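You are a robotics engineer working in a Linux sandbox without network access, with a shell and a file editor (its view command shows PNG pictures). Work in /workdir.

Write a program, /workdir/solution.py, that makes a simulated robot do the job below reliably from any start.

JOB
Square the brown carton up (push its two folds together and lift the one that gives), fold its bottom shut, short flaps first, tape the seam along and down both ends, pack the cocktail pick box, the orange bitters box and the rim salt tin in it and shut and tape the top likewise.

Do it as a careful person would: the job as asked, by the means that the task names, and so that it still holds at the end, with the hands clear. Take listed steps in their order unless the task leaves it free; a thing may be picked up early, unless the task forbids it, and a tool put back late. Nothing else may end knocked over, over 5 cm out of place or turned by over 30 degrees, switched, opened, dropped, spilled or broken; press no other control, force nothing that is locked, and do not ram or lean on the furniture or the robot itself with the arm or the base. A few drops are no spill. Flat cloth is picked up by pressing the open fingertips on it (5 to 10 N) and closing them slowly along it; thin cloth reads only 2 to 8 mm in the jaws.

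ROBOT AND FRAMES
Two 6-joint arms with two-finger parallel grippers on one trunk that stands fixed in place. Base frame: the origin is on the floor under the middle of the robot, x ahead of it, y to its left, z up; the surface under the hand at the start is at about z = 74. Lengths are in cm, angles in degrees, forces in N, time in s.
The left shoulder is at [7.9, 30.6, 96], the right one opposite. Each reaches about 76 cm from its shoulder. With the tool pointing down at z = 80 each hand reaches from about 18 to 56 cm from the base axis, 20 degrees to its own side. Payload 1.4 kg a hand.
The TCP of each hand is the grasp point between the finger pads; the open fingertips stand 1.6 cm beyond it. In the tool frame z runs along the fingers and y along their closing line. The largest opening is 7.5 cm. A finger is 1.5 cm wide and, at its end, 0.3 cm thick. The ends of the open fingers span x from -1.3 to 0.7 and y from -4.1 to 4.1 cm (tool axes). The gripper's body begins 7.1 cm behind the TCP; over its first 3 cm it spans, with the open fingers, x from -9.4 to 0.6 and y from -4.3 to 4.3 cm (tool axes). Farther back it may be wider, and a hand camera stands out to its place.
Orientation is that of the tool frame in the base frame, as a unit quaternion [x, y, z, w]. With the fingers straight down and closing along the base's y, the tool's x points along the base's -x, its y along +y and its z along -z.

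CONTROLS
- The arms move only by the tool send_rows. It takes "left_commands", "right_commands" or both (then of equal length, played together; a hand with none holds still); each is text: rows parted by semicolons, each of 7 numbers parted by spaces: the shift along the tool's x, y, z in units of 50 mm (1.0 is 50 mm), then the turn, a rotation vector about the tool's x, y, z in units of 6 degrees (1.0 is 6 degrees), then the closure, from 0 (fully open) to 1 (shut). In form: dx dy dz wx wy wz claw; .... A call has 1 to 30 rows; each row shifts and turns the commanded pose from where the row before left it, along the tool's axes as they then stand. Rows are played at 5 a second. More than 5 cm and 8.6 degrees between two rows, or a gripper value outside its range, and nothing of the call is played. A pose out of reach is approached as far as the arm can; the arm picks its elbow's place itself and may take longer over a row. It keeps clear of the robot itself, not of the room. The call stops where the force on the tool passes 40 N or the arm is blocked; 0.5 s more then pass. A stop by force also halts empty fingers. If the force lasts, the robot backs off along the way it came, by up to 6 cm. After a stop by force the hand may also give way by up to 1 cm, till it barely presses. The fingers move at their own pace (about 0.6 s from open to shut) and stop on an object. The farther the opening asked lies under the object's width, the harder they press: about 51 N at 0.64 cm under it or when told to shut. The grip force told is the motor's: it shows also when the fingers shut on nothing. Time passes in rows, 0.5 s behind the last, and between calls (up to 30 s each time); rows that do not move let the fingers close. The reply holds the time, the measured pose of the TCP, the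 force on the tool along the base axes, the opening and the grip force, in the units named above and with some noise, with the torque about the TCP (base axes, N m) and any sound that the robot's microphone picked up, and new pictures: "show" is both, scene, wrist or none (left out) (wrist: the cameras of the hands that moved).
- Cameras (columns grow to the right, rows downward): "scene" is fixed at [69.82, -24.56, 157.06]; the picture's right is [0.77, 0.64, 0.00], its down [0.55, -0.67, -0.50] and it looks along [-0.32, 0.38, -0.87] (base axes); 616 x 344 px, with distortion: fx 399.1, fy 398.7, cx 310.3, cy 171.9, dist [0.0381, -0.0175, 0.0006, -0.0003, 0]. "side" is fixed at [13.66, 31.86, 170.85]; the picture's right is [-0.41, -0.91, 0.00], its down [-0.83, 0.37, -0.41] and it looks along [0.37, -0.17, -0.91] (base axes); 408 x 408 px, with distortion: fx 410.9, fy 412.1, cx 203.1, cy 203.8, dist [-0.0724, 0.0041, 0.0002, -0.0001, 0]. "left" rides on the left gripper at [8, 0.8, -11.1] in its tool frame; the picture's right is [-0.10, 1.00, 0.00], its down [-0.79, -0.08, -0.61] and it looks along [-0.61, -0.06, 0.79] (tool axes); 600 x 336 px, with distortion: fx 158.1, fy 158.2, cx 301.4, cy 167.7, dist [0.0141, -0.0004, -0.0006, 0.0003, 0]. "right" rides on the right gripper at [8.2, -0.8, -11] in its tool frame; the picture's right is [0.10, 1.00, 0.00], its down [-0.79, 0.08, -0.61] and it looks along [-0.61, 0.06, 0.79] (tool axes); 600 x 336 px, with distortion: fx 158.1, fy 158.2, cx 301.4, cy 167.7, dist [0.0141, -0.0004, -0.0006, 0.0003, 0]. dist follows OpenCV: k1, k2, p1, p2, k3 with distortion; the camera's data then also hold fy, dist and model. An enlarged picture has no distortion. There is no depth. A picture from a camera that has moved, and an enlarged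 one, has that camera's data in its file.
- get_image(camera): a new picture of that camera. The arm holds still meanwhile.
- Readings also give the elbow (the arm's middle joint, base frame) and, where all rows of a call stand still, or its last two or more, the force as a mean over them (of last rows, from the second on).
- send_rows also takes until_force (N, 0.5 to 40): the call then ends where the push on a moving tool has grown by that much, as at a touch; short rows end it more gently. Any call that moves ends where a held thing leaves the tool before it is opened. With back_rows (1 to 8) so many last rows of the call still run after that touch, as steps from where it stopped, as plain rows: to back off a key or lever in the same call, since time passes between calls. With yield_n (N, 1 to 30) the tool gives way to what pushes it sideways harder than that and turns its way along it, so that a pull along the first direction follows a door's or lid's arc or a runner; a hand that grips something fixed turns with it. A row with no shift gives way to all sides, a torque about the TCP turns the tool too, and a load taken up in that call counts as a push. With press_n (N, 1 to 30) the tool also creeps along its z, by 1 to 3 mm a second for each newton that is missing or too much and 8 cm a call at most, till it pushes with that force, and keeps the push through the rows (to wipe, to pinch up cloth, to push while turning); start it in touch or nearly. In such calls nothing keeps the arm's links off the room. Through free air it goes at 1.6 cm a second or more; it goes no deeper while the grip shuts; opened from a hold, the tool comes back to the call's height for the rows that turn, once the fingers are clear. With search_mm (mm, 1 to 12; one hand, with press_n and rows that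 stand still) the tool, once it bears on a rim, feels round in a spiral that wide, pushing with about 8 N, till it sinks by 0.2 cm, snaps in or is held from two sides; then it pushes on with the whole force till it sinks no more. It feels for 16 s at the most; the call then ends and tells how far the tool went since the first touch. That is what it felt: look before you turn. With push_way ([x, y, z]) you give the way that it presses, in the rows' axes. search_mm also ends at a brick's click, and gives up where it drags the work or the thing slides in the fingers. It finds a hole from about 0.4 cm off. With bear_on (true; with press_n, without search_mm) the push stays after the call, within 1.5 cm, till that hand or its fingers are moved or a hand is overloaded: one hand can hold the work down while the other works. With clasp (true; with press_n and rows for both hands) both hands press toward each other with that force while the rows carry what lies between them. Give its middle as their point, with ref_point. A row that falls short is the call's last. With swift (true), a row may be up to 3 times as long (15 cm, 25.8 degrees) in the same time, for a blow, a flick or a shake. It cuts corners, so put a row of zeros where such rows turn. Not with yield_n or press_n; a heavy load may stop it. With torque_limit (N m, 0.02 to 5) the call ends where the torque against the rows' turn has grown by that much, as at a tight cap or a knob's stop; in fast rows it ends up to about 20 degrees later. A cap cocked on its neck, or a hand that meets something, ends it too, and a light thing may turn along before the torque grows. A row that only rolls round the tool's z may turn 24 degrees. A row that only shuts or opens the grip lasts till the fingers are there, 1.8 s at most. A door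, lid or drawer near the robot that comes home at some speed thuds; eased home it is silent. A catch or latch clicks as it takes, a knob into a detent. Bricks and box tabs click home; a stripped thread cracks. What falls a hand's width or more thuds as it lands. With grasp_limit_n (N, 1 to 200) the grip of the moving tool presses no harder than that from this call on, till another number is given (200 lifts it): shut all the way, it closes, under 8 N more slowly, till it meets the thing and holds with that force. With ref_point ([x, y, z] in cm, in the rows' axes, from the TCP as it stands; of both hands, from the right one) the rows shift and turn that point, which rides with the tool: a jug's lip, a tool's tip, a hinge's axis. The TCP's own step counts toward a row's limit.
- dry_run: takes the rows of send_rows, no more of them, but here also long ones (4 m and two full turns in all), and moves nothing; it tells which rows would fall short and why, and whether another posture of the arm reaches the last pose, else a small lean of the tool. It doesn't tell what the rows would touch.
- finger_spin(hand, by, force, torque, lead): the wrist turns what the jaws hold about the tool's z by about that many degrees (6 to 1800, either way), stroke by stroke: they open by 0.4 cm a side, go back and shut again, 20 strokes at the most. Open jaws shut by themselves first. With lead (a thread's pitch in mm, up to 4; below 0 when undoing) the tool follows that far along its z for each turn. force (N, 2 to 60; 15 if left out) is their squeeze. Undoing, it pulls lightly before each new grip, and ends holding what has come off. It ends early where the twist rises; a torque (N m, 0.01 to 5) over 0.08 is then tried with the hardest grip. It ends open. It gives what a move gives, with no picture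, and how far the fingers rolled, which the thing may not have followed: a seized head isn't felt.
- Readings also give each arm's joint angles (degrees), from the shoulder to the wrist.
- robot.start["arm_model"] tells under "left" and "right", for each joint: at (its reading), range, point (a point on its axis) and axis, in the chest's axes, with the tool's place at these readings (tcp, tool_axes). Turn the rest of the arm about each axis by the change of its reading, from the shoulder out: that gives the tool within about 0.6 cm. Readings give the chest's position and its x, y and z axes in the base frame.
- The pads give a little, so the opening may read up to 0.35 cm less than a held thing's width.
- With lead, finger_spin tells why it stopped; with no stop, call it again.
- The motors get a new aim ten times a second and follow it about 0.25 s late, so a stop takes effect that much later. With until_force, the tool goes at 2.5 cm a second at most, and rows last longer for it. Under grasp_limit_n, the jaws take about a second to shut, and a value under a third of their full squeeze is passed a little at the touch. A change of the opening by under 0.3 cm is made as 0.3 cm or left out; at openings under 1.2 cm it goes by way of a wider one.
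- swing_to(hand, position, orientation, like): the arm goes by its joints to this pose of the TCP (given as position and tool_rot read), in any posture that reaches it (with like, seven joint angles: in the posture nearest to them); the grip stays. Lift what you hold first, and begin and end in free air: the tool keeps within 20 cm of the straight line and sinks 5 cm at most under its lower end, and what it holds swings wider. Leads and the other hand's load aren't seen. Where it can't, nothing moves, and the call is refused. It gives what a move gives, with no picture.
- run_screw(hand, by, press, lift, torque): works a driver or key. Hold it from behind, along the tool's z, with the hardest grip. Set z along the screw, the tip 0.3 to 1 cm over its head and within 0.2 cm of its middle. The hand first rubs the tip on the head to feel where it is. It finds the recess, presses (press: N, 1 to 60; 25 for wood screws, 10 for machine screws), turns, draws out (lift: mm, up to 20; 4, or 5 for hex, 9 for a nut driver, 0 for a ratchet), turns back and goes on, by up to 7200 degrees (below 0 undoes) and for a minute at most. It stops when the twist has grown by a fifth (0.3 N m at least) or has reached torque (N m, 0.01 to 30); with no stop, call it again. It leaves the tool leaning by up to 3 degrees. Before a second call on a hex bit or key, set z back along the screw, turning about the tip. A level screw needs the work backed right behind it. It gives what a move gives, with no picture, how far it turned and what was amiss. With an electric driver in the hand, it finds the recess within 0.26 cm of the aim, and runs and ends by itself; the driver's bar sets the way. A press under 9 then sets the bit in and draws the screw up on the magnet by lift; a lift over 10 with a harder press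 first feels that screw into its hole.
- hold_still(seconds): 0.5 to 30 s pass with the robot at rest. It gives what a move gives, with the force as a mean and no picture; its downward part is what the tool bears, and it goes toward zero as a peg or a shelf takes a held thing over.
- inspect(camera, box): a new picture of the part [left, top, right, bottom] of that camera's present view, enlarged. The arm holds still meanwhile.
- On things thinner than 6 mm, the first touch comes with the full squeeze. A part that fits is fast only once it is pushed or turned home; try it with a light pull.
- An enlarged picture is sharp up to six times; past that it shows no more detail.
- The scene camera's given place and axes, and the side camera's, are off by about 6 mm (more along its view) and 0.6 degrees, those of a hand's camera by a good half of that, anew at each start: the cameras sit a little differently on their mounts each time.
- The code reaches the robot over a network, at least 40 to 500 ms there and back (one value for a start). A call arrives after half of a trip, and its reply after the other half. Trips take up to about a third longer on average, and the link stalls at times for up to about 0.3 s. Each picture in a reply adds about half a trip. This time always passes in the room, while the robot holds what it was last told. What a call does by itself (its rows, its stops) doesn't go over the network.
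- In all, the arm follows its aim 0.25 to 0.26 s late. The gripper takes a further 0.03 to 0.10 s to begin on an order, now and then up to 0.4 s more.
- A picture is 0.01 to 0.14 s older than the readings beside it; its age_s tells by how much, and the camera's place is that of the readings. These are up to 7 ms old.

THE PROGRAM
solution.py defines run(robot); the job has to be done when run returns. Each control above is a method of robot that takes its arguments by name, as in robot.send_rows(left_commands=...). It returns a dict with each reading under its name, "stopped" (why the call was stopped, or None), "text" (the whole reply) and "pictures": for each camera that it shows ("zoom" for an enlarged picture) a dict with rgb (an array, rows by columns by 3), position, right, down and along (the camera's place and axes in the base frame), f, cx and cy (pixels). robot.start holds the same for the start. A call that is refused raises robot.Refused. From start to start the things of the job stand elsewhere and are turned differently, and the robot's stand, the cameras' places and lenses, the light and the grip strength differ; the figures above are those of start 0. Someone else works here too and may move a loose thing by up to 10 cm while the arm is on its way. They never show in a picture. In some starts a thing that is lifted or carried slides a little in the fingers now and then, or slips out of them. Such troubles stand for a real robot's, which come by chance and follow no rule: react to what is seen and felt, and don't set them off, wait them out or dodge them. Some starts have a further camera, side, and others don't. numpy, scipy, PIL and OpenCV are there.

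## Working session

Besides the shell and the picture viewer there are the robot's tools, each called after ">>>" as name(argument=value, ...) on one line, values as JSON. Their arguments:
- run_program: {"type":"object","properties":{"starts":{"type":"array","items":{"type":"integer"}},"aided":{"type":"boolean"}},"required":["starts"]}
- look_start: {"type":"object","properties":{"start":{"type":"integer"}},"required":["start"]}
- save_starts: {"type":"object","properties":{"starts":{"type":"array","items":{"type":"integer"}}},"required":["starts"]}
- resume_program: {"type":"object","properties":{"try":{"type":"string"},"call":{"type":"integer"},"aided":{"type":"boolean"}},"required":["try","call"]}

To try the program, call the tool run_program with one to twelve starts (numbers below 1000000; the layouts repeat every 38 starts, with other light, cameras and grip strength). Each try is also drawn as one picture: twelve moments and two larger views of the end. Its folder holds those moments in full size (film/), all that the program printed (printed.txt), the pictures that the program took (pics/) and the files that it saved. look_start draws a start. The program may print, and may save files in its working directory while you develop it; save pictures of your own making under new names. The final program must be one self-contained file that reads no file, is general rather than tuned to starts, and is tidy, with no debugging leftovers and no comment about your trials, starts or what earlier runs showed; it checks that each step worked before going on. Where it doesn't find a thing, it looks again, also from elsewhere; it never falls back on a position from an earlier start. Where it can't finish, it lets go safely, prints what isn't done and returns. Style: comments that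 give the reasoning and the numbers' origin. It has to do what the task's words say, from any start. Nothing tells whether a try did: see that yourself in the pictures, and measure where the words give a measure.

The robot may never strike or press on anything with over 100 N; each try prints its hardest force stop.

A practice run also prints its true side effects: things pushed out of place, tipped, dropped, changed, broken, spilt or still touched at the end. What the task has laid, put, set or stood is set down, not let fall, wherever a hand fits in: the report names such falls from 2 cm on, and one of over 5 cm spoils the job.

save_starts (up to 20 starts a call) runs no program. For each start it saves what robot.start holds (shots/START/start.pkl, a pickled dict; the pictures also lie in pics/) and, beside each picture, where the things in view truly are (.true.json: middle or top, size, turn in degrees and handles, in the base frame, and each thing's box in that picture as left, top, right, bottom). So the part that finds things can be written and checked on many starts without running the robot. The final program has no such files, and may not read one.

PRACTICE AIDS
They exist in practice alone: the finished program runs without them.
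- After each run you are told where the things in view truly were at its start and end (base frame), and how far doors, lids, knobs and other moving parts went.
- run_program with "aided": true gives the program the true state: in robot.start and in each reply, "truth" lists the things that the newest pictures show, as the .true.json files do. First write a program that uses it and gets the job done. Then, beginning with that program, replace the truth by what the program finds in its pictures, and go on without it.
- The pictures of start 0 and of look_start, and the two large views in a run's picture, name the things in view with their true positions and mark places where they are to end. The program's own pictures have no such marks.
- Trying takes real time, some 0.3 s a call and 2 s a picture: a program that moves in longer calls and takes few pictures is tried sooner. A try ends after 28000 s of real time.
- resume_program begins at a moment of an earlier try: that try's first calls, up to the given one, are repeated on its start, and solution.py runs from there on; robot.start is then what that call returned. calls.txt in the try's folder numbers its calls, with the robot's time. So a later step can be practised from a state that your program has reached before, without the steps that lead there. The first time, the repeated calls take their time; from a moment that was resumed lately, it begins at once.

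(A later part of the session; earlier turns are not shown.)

```bash
cd /workdir; ls; wc -l src/*.py dev/*.py
```

```text
dev
pics
runs
shots
solution.py
src
start0
view
  119 src/a_geometry.py
   93 src/b_arms.py
  116 src/c_things.py
  156 src/d_seeing.py
   97 src/e_paths.py
   23 dev/build.py
   64 dev/cal0.py
    9 dev/cal1.py
   18 dev/cal2.py
   45 dev/cal3.py
   30 dev/cal4.py
   12 dev/chk.py
   25 dev/col.py
   37 dev/common.py
   21 dev/e1.py
   19 dev/e10.py
   17 dev/e11.py
   24 dev/e12.py
   18 dev/e13.py
   14 dev/e14.py
   15 dev/e15.py
   17 dev/e16.py
   24 dev/e2.py
   13 dev/e3.py
   16 dev/e4.py
   17 dev/e5.py
   11 dev/e6.py
   20 dev/e7.py
   15 dev/e8.py
   21 dev/e9.py
  122 dev/kin.py
   29 dev/lay.py
   24 dev/lib.py
   17 dev/ov.py
   14 dev/pics.py
  149 dev/rob.py
   16 dev/s1.py
   20 dev/s2.py
   42 dev/x1.py
 1559 total
```

```bash
cd /workdir; cat src/a_geometry.py src/b_arms.py src/c_things.py
```

```text
import itertools

import cv2
import numpy as np
from scipy.spatial.transform import Rotation

# ---------------------------------------------------------------- geometry
# Poses are 4 x 4 matrices (or stacks of them), in cm and degrees.

EX, EY, EZ = np.eye(3)
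TABLE = 74.0
LEFT, RIGHT = HANDS = ("left", "right")
OTHER = {LEFT: RIGHT, RIGHT: LEFT}


def vec(*a):
    return np.array(a, float)


def norm(v):
    return np.sqrt((np.asarray(v) ** 2).sum(-1))


def unit(v):
    return np.asarray(v) / (norm(v)[..., None] + 1e-12)


def dot(a, b):
    return (a * b).sum(-1)


def sin(d):
    return np.sin(np.radians(d))


def cos(d):
    return np.cos(np.radians(d))


def angle(y, x):
    return np.degrees(np.arctan2(y, x))


def wrap(d):
    return (d + 180) % 360 - 180


def pose(p=(0, 0, 0), r=np.eye(3)):
    t = np.zeros(np.broadcast_shapes(np.shape(p)[:-1], np.shape(r)[:-2]) + (4, 4))
    t[..., :3, :3], t[..., :3, 3], t[..., 3, 3] = r, p, 1
    return t


def shift(x, y, z):
    return pose(np.stack(np.broadcast_arrays(x, y, z), -1))


def spin(axis, degrees):
    i, j = (axis + 1) % 3, (axis + 2) % 3
    t = np.zeros(np.shape(degrees) + (4, 4))
    t[..., axis, axis] = t[..., 3, 3] = 1
    t[..., i, i] = t[..., j, j] = cos(degrees)
    t[..., j, i] = sin(degrees)
    t[..., i, j] = -t[..., j, i]
    return t


def rx(degrees):
    return spin(0, degrees)


def ry(degrees):
    return spin(1, degrees)


def rz(degrees):
    return spin(2, degrees)


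def nudge(x):
    """The pose for a shift and a rotation vector."""
    return pose(x[:3], cv2.Rodrigues(np.radians(x[3:6]))[0])


def inv(t):
    r = np.swapaxes(t[..., :3, :3], -1, -2)
    return pose(-(r @ t[..., :3, 3:])[..., 0], r)


def at(t, p):
    """Point(s) p of frame(s) t."""
    p = np.asarray(p, float)
    if p.ndim == 1:
        return t[..., :3, :3] @ p + t[..., :3, 3]
    return p @ np.swapaxes(t[..., :3, :3], -1, -2) + t[..., None, :3, 3]


def place(t):
    return t[..., :3, 3]


def heading(t, axis=0):
    return angle(t[..., 1, axis], t[..., 0, axis])


def rotvec(t):
    return Rotation.from_matrix(t[..., :3, :3]).as_rotvec(degrees=True)


def between(a, b, count):
    """count evenly spaced poses after a, the last of them b."""
    s = np.linspace(0, 1, count + 1)[1:, None]
    r = Rotation.from_rotvec(rotvec(inv(a) @ b) * s, degrees=True).as_matrix()
    return pose(place(a) + s * (place(b) - place(a)), a[:3, :3] @ r)


def choices(*ranges):
    """Every combination of the ranges' values, as one array per range."""
    return [g.ravel() for g in np.meshgrid(*[np.array(r, float) for r in ranges], indexing="ij")]


# ---------------------------------------------------------------- the arms
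# Link lengths and ranges are those of robot.start["arm_model"]. The joints are: azimuth,
# shoulder, elbow, wrist pitch, wrist swing and roll.

MOUNT = {LEFT: vec(6, 30, 96), RIGHT: vec(6, -30, 96)}
LOW = vec(-148, -88, 25, -88, -88, -118)
HIGH = vec(148, 118, 175, 88, 88, 118)
LINKS = [(shift(0, 0, 0), 2, 1), (shift(2, 0, 0), 1, 1), (shift(0, 0, 26.4), 1, 1),
         (shift(-6, 0, 24.5), 1, 1), (shift(0, 0, 7.4), 0, -1), (shift(0, 0, 0), 2, 1)]
TOOL = shift(4.4, 0, 16.63)
TIP = vec(0, 0, 1.6)
STIFFNESS = vec(260, 260, 260, 12, 12, 10)  # N m / rad: how far the joints give under a load


def links(hand, q):
    """The frames of the six links and the tool."""
    t, frames = pose(MOUNT[hand]), []
    for i, (step, axis, sign) in enumerate(LINKS):
        t = t @ step @ spin(axis, sign * q[..., i])
        frames.append(t)
    return frames + [t @ TOOL]


def tool_pose(hand, q):
    return links(hand, q)[-1]


def joints(hand, t):
    """Closed-form inverse of tool_pose. Beyond reach, the elbow leaves its range."""
    x, z = t[..., :3, 0], t[..., :3, 2]
    wrist = at(t, -place(TOOL)) - MOUNT[hand]
    azimuth = angle(wrist[..., 1], wrist[..., 0])
    out = np.stack([cos(azimuth), sin(azimuth), 0 * azimuth], -1)
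    pitch = wrap(angle(dot(z, out), z[..., 2]) - 130) + 130
    swing = np.degrees(np.arcsin(np.clip(dot(z, np.cross(EZ, out)), -1, 1)))
    unrolled = cos(pitch)[..., None] * out - sin(pitch)[..., None] * EZ
    roll = angle(dot(np.cross(unrolled, x), z), dot(unrolled, x))
    r, h = dot(wrist, out) - 2 - 7.4 * sin(pitch), wrist[..., 2] - 7.4 * cos(pitch)
    upper, fore = 26.4, np.hypot(6, 24.5)
    c = (r * r + h * h - upper ** 2 - fore ** 2) / (2 * upper * fore)
    bend = np.degrees(np.arccos(np.clip(c, -1, 1)))
    shoulder = angle(r, h) - angle(fore * sin(bend), upper + fore * cos(bend))
    elbow = bend + angle(6, 24.5)
    return np.stack([azimuth, shoulder, elbow - 200 * np.maximum(c - 1, 0),
                     pitch - shoulder - elbow, swing, roll], -1)


def leeway(q):
    """Degrees to the nearest end of a joint's range."""
    return np.minimum(q - LOW, HIGH - q).min(-1)


def give(hand, q, loads):
    """How far the joints give when the tool exerts these (point, force) loads."""
    torque = 0
    frames = links(hand, q)
    axes = np.stack([sign * f[..., :3, axis] for f, (_, axis, sign) in zip(frames, LINKS)], -2)
    pivots = np.stack([place(f) for f in frames[:6]], -2)
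    for point, force in loads:
        arm = at(frames[-1], point)[..., None, :] - pivots
        torque = torque + dot(axes, np.cross(arm, np.asarray(force)[..., None, :])) / 100
    return np.degrees(torque / STIFFNESS)


def beads(a, b, count):
    return list(np.linspace(a, b, count))


# The arm as balls (x, y, z, radius) in the frames of its links, measured from pictures.
BALLS = {
    0: [(1, 0, -1, 4.8)],
    1: beads((0, 0, 6, 3.4), (0, 0, 21, 3.4), 5) + [(0, 0, 26.4, 4.8)],
    2: [(-4.5, 0, 3, 4.6)] + beads((-6, 0, 8, 3.3), (-6, 0, 20, 3.3), 4) + [(-6, 0, 24.5, 4.5)],
    3: [(-3.5, 0, 3.5, 3.6), (-6.8, 0, 7.4, 3.7)],
    5: [(0, 0, 0, 3.6), (0, 0, 4, 3.6)],
    6: [(x, y, -8.4, 1.9) for x in (-7.8, -4.4, -1) for y in (-2.9, 0, 2.9)]
       + beads((1.5, 0, -11.5, 1), (5.5, 0, -11.5, 1), 3) + [(8.6, 0, -11.8, 2.1)],
}
# One finger; y counts from its inner face.
FINGER = np.array([(0, .15, 1.2, .45), (-.3, .3, .2, .6), (-.3, .5, -1.2, .85), (-1.7, .5, -1, .8),
                   (-.5, .9, -3, 1.1), (-3.4, 1, -2.6, 1.2), (-.9, 1.4, -5.3, 1.5),
                   (-4.4, 1.4, -4.6, 1.6), (-6.4, 1.2, -3.9, 1.3), (-8.4, 1.2, -4.5, 1.3)])
RADII = np.array([b[3] for group in BALLS.values() for b in group] + 2 * list(FINGER[:, 3]))


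def arm_balls(hand, q, width):
    """Centres of the balls that RADII belongs to."""
    frames = links(hand, q)
    finger = FINGER[:, :3] + (0, width / 2, 0)
    parts = [at(frames[i], np.array(group)[:, :3]) for i, group in BALLS.items()]
    return np.concatenate(parts + [at(frames[6], finger), at(frames[6], finger * (1, -1, 1))], -2)


# ---------------------------------------------------------------- the things
# A model is a list of (shape, pose). Colours are chromaticities as View computes them.

CARD, TAPE, RED = (.13, .14), (.28, .24), (.55, .03)
ORANGE, BLUE, GREEN = (.31, .21), (-.08, -.2), (-.2, .11)


class Shape:
    """A box, or with round_=True an upright cylinder, given by its half sizes."""

    def __init__(self, half, colour=None, round_=False):
        self.half, self.colour, self.round = vec(*half), colour, round_
        if colour is None:
            return
        if round_:
            a = np.arange(0, 360, 15)
            ring = np.stack([cos(a), sin(a), 0 * a], 1) * self.half
        else:
            ring = np.array([(1, 1, 0), (-1, 1, 0), (-1, -1, 0), (1, -1, 0)]) * self.half
        ahead, up = np.roll(ring, -1, 0), EZ * self.half
        sides = unit(np.cross(ahead - ring, EZ))
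        samples = []
        for i, (a, b, side) in enumerate(zip(ring, ahead, sides)):
            for start, end, face in ((a + up, b + up, EZ), (a - up, b - up, -EZ),
                                     (a - up, a + up, sides[i - 1])):
                count = round(norm(end - start) / .75)
                samples += [(start + (end - start) * (k + .5) / count, unit(end - start), side, face)
                            for k in range(count)]
        # Points along the edges, the edge's direction there, and the normals of its two faces.
        self.points, self.ways, self.face_a, self.face_b = np.array(samples).transpose(1, 0, 2)

    def distance(self, p):
        d = np.abs(p) - self.half
        if self.round:
            d = np.stack([norm(p[..., :2]) - self.half[0], d[..., 2]], -1)
        return norm(np.maximum(d, 0)) + np.minimum(d.max(-1), 0)

    def hit(self, eye, rays):
        """How far along each ray it is entered (inf if missed)."""
        with np.errstate(divide="ignore", invalid="ignore"):
            a, b = (-self.half - eye) / rays, (self.half - eye) / rays
            enter, leave = np.minimum(a, b), np.maximum(a, b)
            if self.round:
                square = dot(rays[:, :2], rays[:, :2])
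                middle = -(rays[:, :2] @ eye[:2]) / square
                chord = np.sqrt(middle ** 2 - (eye[:2] @ eye[:2] - self.half[0] ** 2) / square)
                enter[:, 0], leave[:, 0] = middle - chord, middle + chord
            enter, leave = enter.max(1), leave.min(1)
            return np.where((enter < leave) & (enter > 0), enter, np.inf)


def moved(t, model):
    return [(shape, t @ local) for shape, local in model]


# The carton: 21 x 15 inside, card 0.35 thick. Its frame lies in its middle when it is square,
# x across, y along its length and z toward the end that is being shut. The four walls are
# numbered counter-clockwise from the one at -x, so that the even ones are the long ones.
THICK, FLAP = .35, 7.66
HINGE = (5.05, 4.66, 5.05, 4.66)
WALLS = [Shape((THICK / 2, w, h), CARD) for w, h in zip((10.5, 7.5) * 2, HINGE)]
FLAPS = [Shape((THICK / 2, w, FLAP / 2), CARD) for w in (10.3, 7.25) * 2]
OPEN, SHUT = (0, 0, 0, 0), (90, 90, 90, 90)


def corners(opening):
    """The inner corners, when the fold between walls 0 and 3 has opened by that angle."""
    a, b, across = vec(-7.5, 10.5, 0), vec(-7.5, -10.5, 0), 15 * vec(sin(opening), -cos(opening), 0)
    return a, b, b + across, a + across


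def wall_frame(i, opening=90):
    """In the middle of wall i, with x pointing into the carton."""
    ends = corners(opening)
    along = ends[(i + 1) % 4] - ends[i]
    return pose(ends[i] + along / 2) @ rz(angle(along[0], -along[1])) @ shift(-THICK / 2, 0, 0)


def flap_frame(i, fold, opening=90):
    """In the middle of upper flap i's hinge, with z toward its free edge."""
    return wall_frame(i, opening) @ shift(0, 0, HINGE[i]) @ ry(fold)


def carton_model(opening=90, upper=OPEN, lower=OPEN):
    """Four walls, four upper flaps, four lower flaps."""
    walls = [wall_frame(i, opening) for i in range(4)]
    model = list(zip(WALLS, walls))
    for sign, folds in ((1, upper), (-1, lower)):
        model += [(FLAPS[i], walls[i] @ pose(sign * HINGE[i] * EZ) @ ry(sign * folds[i]) @ pose(sign * FLAP / 2 * EZ))
                  for i in range(4)]
    return model


LYING = shift(0, 0, 7.5 + THICK) @ ry(-90)  # from the table under wall 0 to the carton's frame

# The tape gun as it lies on its side: x toward its nose, y toward the side of its blade.
ROLLER, ROLLER_RADIUS, HANDLE_Y = vec(14.2, -5.3, 0), 1.25, -1.7
GUN = [(Shape((6.5, 1.1, 1.6), RED), shift(-8.83, HANDLE_Y, 0)),
       (Shape((5.5, 5.5, 2.4), TAPE, True), shift(3.3, .75, 0)),
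       (Shape((3.7, 3.7, 2.5), RED, True), shift(3.3, .75, 0)),
       (Shape((ROLLER_RADIUS, ROLLER_RADIUS, 2.4), TAPE, True), pose(ROLLER)),
       (Shape((4.6, 1.9, 2.8)), shift(10.2, -2.3, 0) @ rz(-40))]
PICKS, BITTERS, SALT = GOODS = ("cocktail pick box", "orange bitters box", "rim salt tin")
BOARD = .9
MODELS = {
    "tape gun": GUN,
    "tape gun board": [(Shape((17, 8, BOARD / 2), CARD), pose())],
    "gift board": [(Shape((8, 14, BOARD / 2), CARD), pose())],
    PICKS: [(Shape((6, 2.25, 1.1), BLUE), pose())],
    BITTERS: [(Shape((5.5, 2, 2), ORANGE), pose())],
    SALT: [(Shape((2.75, 2.75, 1.9), GREEN, True), pose())],
}
# The beam that carries the arms and the mast on it.
TRUNK = [(Shape((12, 43, 2.5)), shift(3, 0, 86.5)), (Shape((2.5, 2.5, 45), round_=True), shift(0, 0, 130))]
```

```bash
cd /workdir; cat src/d_seeing.py src/e_paths.py
```

```text
# ---------------------------------------------------------------- seeing

class View:
    """A picture, the camera's pose (eye) and the robot's posture when it was taken."""

    def __init__(self, camera, picture, angles, widths):
        self.camera, self.angles, self.widths = camera, angles, widths
        self.rgb = np.asarray(picture["rgb"], np.float32)
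        soft = cv2.GaussianBlur(self.rgb, (0, 0), .8) + 6
        self.chroma = -1.5 * np.diff(soft) / soft.sum(-1, keepdims=True)
        axes = np.column_stack([picture[k] for k in ("right", "down", "along")])
        self.eye = self.told = pose(picture["position"], Rotation.from_matrix(axes).as_matrix())
        self.focus = vec(picture["f"], picture.get("fy", picture["f"]))
        self.centre = vec(picture["cx"], picture["cy"])
        self.lens = picture.get("dist", [0] * 5)
        self.balls = None

    def project(self, points, eye=None):
        eye = self.eye if eye is None else eye
        local = (points - place(eye)) @ eye[:3, :3]
        depth = np.maximum(local[..., 2], .25 * norm(local[..., :2]) + 1e-6)  # behind: off the picture
        x, y = local[..., 0] / depth, local[..., 1] / depth
        k1, k2, p1, p2, k3 = self.lens
        r = np.minimum(x * x + y * y, 1.3 * dot(self.centre, self.centre) / self.focus[0] ** 2)
        scale = 1 + r * (k1 + r * (k2 + r * k3))
        bent = (x * scale + 2 * p1 * x * y + p2 * (r + 2 * x * x), y * scale + 2 * p2 * x * y + p1 * (r + 2 * y * y))
        return self.centre + self.focus * np.stack(bent, -1) + PIXEL

    def read(self, image, pixels):
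        """The image at a table of pixels."""
        return cv2.remap(image, pixels.astype(np.float32), None, cv2.INTER_LINEAR, borderMode=cv2.BORDER_REPLICATE)

    def shows(self, points, others=()):
        """Which of the points are in the picture, and behind neither the robot nor the others."""
        pixels, eye = self.project(points), place(self.eye)
        seen = ((pixels > 3) & (pixels < vec(*self.rgb.shape[1::-1]) - 4)).all(-1)
        rays = points[seen] - eye
        balls = self.balls - eye
        away = norm(balls) > RADII_BOTH + 2.5  # the rest is this very camera's housing
        balls, radii = balls[away], RADII_BOTH[away] + .3
        along = unit(rays) @ balls.T
        hidden = ((dot(balls, balls) - along ** 2 < radii ** 2) & (along > 0) & (along < norm(rays)[:, None])).any(1)
        seen[seen] = ~hidden & (first_hit(eye, rays, TRUNK + list(others)) > 1)
        return seen


PIXEL = 0
RADII_BOTH = np.tile(RADII, 2)


def first_hit(eye, rays, model):
    nearest = np.full(len(rays), np.inf)
    for shape, t in model:
        nearest = np.minimum(nearest, shape.hit((eye - place(t)) @ t[:3, :3], rays @ t[:3, :3]))
    return nearest


def likeness(chroma, colour):
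    """1 at the colour, falling to 0 at 65 % of its distance from grey."""
    colour = np.asarray(colour)
    return np.clip(2 - norm(chroma - colour) / (.325 * norm(colour)), 0, 1)


class Outline:
    """Points on the edges at which a view should show a model against another colour."""

    def __init__(self, view, model, others=()):
        self.view, eye, rows = view, place(view.eye), []
        for i, (shape, t) in enumerate(model):
            if shape.colour is None:
                continue
            sight = unit((eye - place(t)) @ t[:3, :3] - shape.points)
            rim = dot(sight, shape.face_a) * dot(sight, shape.face_b) < 0
            local, out = shape.points[rim], unit(np.cross(sight, shape.ways)[rim])
            out *= np.sign(dot(out, (shape.face_a + shape.face_b)[rim]))[:, None]
            rows.append(np.column_stack([np.full(len(local), i), local, at(t, local), out @ t[:3, :3].T,
                                         shape.ways[rim] @ t[:3, :3].T, np.tile(shape.colour, (len(local), 1))]))
        rows = np.concatenate(rows)
        points, out = rows[:, 4:7], rows[:, 7:10]
        solids = list(model) + list(others)
        keep = view.shows(points + .05 * out, solids)
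        for colour in {shape.colour for shape, _ in model} - {None}:
            alike = [(shape, t) for shape, t in solids if shape.colour == colour]
            mine = keep & (rows[:, 13:] == colour).all(1)
            for step in (.2, .8):
                keep[mine] &= np.isinf(first_hit(eye, (points + step * out)[mine] - eye, alike))
        part, self.local, self.points, self.out, ways, self.colour = np.split(rows[keep], (1, 4, 7, 10, 13), 1)
        self.part = part[:, 0].astype(int)
        self.pixels = view.project(self.points)
        along = unit(view.project(self.points + .05 * ways) - self.pixels)
        self.normal = along[:, ::-1] * (1, -1)
        scale = dot(view.project(self.points + .05 * self.out) - self.pixels, self.normal) / .05
        self.normal *= np.sign(scale)[:, None]
        self.scale = np.abs(scale)  # pixels per cm
        self.found = np.zeros(len(self.part), bool)

    def match(self, reach):
        """Move each pixel, by up to reach cm along its normal, to where the model's colour ends."""
        if not len(self.part):
            return self
        view, index = self.view, np.arange(len(self.part))
        blur = np.maximum(1.2, .1 * self.scale)[:, None] * self.normal
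        steps = np.linspace(-1, 1, 41) * np.maximum(reach * self.scale, 1.5)[:, None]
        line = self.pixels[:, None] + steps[..., None] * self.normal[:, None]
        inside, outside = [norm(view.read(view.chroma, line + s * blur[:, None]) - self.colour[:, None])
                           / norm(self.colour)[:, None] for s in (-1.4, 1.4)]
        contrast = np.minimum(outside, 1) - np.maximum(inside, .15)
        best = (contrast * (1 - .35 * np.abs(np.linspace(-1, 1, 41)))).argmax(1)
        self.found = contrast[index, best] > .2
        # Chromaticity leans toward the brighter side, so the exact place is that of the raw colours' step.
        fine = np.linspace(-2.2, 2.2, 23)
        pixels = line[index, best]
        for _ in range(2):
            profile = view.read(view.rgb, pixels[:, None] + fine[:, None] * blur[:, None])
            tint = dot(np.diff(profile), self.colour[:, None])
            rise = np.maximum(np.diff(tint, axis=1), 0) ** 2 + 1e-9
            pixels = pixels + blur * (rise @ (fine[1:] - .1) / rise.sum(1))[:, None]
        self.pixels = pixels
        return self

    def misses(self, model, eye=None):
        """How far, in cm, the model's edges lie from the pixels that were found."""
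        t = np.array([t for _, t in model])[self.part]
        points = (t[:, :3, :3] @ self.local[..., None])[..., 0] + place(t)
        return (dot(self.view.project(points, eye) - self.pixels, self.normal) / self.scale)[self.found]


def solve(misses, x, spread, scale, noise=.15):
    """One robust Gauss-Newton step. x is expected near 0, within spread; misses beyond scale fade out."""
    e = misses(x)
    slopes = np.array([(misses(x + d) - e) / .01 for d in .01 * np.eye(len(x))]).T
    prior, step = np.diag((noise / np.asarray(spread, float)) ** 2), 0 * x
    for widen in (3, 2, 1.4, 1, 1, 1):
        weight = 1 / (1 + ((e + slopes @ step) / (scale * widen)) ** 2) ** 2
        step = -np.linalg.solve(slopes.T @ (slopes * weight[:, None]) + prior, slopes.T @ (weight * e) + prior @ x)
    return x + step


def fit(build, spread, views, others=(), reaches=(1.5, .8, .4, .3)):
    """The parameters x for which the model build(x) matches the views.

    Also returns the share and the number of the outline's points that agree to 2 mm.
    """
    x = np.zeros(len(spread))
    for reach in reaches:
        outlines = [Outline(view, build(x), others).match(reach) for view in views]

        def misses(x):
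            model = build(x)
            return np.concatenate([outline.misses(model) for outline in outlines])

        x = solve(misses, x, spread, reach / 2)
    agreed = int((np.abs(misses(x)) < .2).sum())
    return x, agreed / max(1, sum(len(outline.part) for outline in outlines)), agreed


# ---------------------------------------------------------------- paths

class Trouble(Exception):
    """A step cannot be done or has not worked."""


FIRST_WRIST_BALL = sum(len(BALLS[i]) for i in (0, 1, 2))
FIRST_TOOL_BALL = len(RADII) - 2 * len(FINGER) - len(BALLS[6])


def gaps(balls, radii, model):
    """For each ball, the room between it and the model."""
    nearest = np.full(balls.shape[:-1], 99.)
    flat = balls.reshape(-1, 3)
    for shape, t in model:
        close = np.flatnonzero(dot(flat - place(t), flat - place(t)) < (norm(shape.half) + 11) ** 2)
        distance = shape.distance((flat[close] - place(t)) @ t[:3, :3])
        nearest.flat[close] = np.minimum(nearest.flat[close], distance)
    return nearest - radii


def gap_between(a, radii_a, b, radii_b):
    square = dot(a, a)[..., :, None] + dot(b, b)[..., None, :] - 2 * a @ np.swapaxes(b, -1, -2)
    return (np.sqrt(np.abs(square)) - radii_a[:, None] - radii_b).min((-1, -2))


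class Body:
    """An arm with its jaws at some width and, as balls in the tool's frame, what it carries."""

    def __init__(self, hand, width=0., cargo=np.zeros((0, 4))):
        self.hand, self.width, self.cargo = hand, width, cargo
        self.radii = np.concatenate([RADII, cargo[:, 3]])

    def balls(self, q):
        balls = arm_balls(self.hand, q, self.width)
        if len(self.cargo):
            balls = np.concatenate([balls, at(tool_pose(self.hand, q), self.cargo[:, :3])], -2)
        return balls

    def own_gap(self, balls):
        """The room between the arm's far end and the trunk, its own upper arm and its forearm."""
        r, tool, upper = self.radii, FIRST_TOOL_BALL, len(BALLS[0]) + len(BALLS[1])
        return np.minimum.reduce([
            gaps(balls[..., upper:, :], r[upper:], TRUNK).min(-1),
            gap_between(balls[..., :upper, :], r[:upper], balls[..., FIRST_WRIST_BALL:, :], r[FIRST_WRIST_BALL:]),
            gap_between(balls[..., upper:FIRST_WRIST_BALL - 1, :], r[upper:FIRST_WRIST_BALL - 1],
                        balls[..., tool:, :], r[tool:]) + 1.5])


def stride(a, b, degrees=2.):
    return np.linspace(a, b, 2 + int(np.abs((b - a) * (1, 1, 1, .6, .6, .5)).max() / degrees))


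def route(start, goal, room, wanted, random):
    """A list of postures from start to goal along which room(q) keeps up to what is wanted.

    Two random trees are grown toward each other, and the path is then shortened.
    """
    ends = np.array([start, goal])
    at_ends = np.minimum(room(ends), wanted) - .15

    def free(a, b):
        """The part of the straight way from a to b that is free. Near a tight end, less room will do."""
        q = stride(a, b)
        need = np.minimum(wanted, (at_ends + .08 * np.maximum(norm(q[:, None] - ends) - 4, 0)).min(1))
        blocked = np.flatnonzero(room(q) < need)
        return (q[max(blocked[0] - 2, 0)], False) if len(blocked) else (b, True)

    def grow(tree, target):
        branch = min(tree, key=lambda branch: norm(branch[-1] - target))
        reached, arrived = free(branch[-1], target)
        if arrived or norm(reached - branch[-1]) > 3:
            tree.append(branch + [reached])
        return arrived

    trees = [[start]], [[goal]]
    for turn in range(500):
        mine, other = trees[::-1] if turn % 2 else trees
        if turn:
            near = mine[random.integers(len(mine))][-1]
            grow(mine, np.clip(near + random.normal(0, 25, 6) - (0, 10, 10, 0, 0, 0), LOW + 4, HIGH - 4))
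        if grow(other, mine[-1][-1]):
            break
    else:
        return None
    path = trees[0][-1] + trees[1][-1][-2::-1]
    for _ in range(40 * (len(path) > 2)):
        if len(path) > 2:
            i, j = sorted(random.choice(len(path) - 1, 2, replace=False))
            a, b = [path[k] + random.random() * (path[k + 1] - path[k]) for k in (i, j)]
            if free(path[i], path[j + 1])[1]:
                path[i + 1:j + 1] = []
            elif free(a, b)[1]:
                path[i + 1:j + 1] = [a, b]
    return path
```

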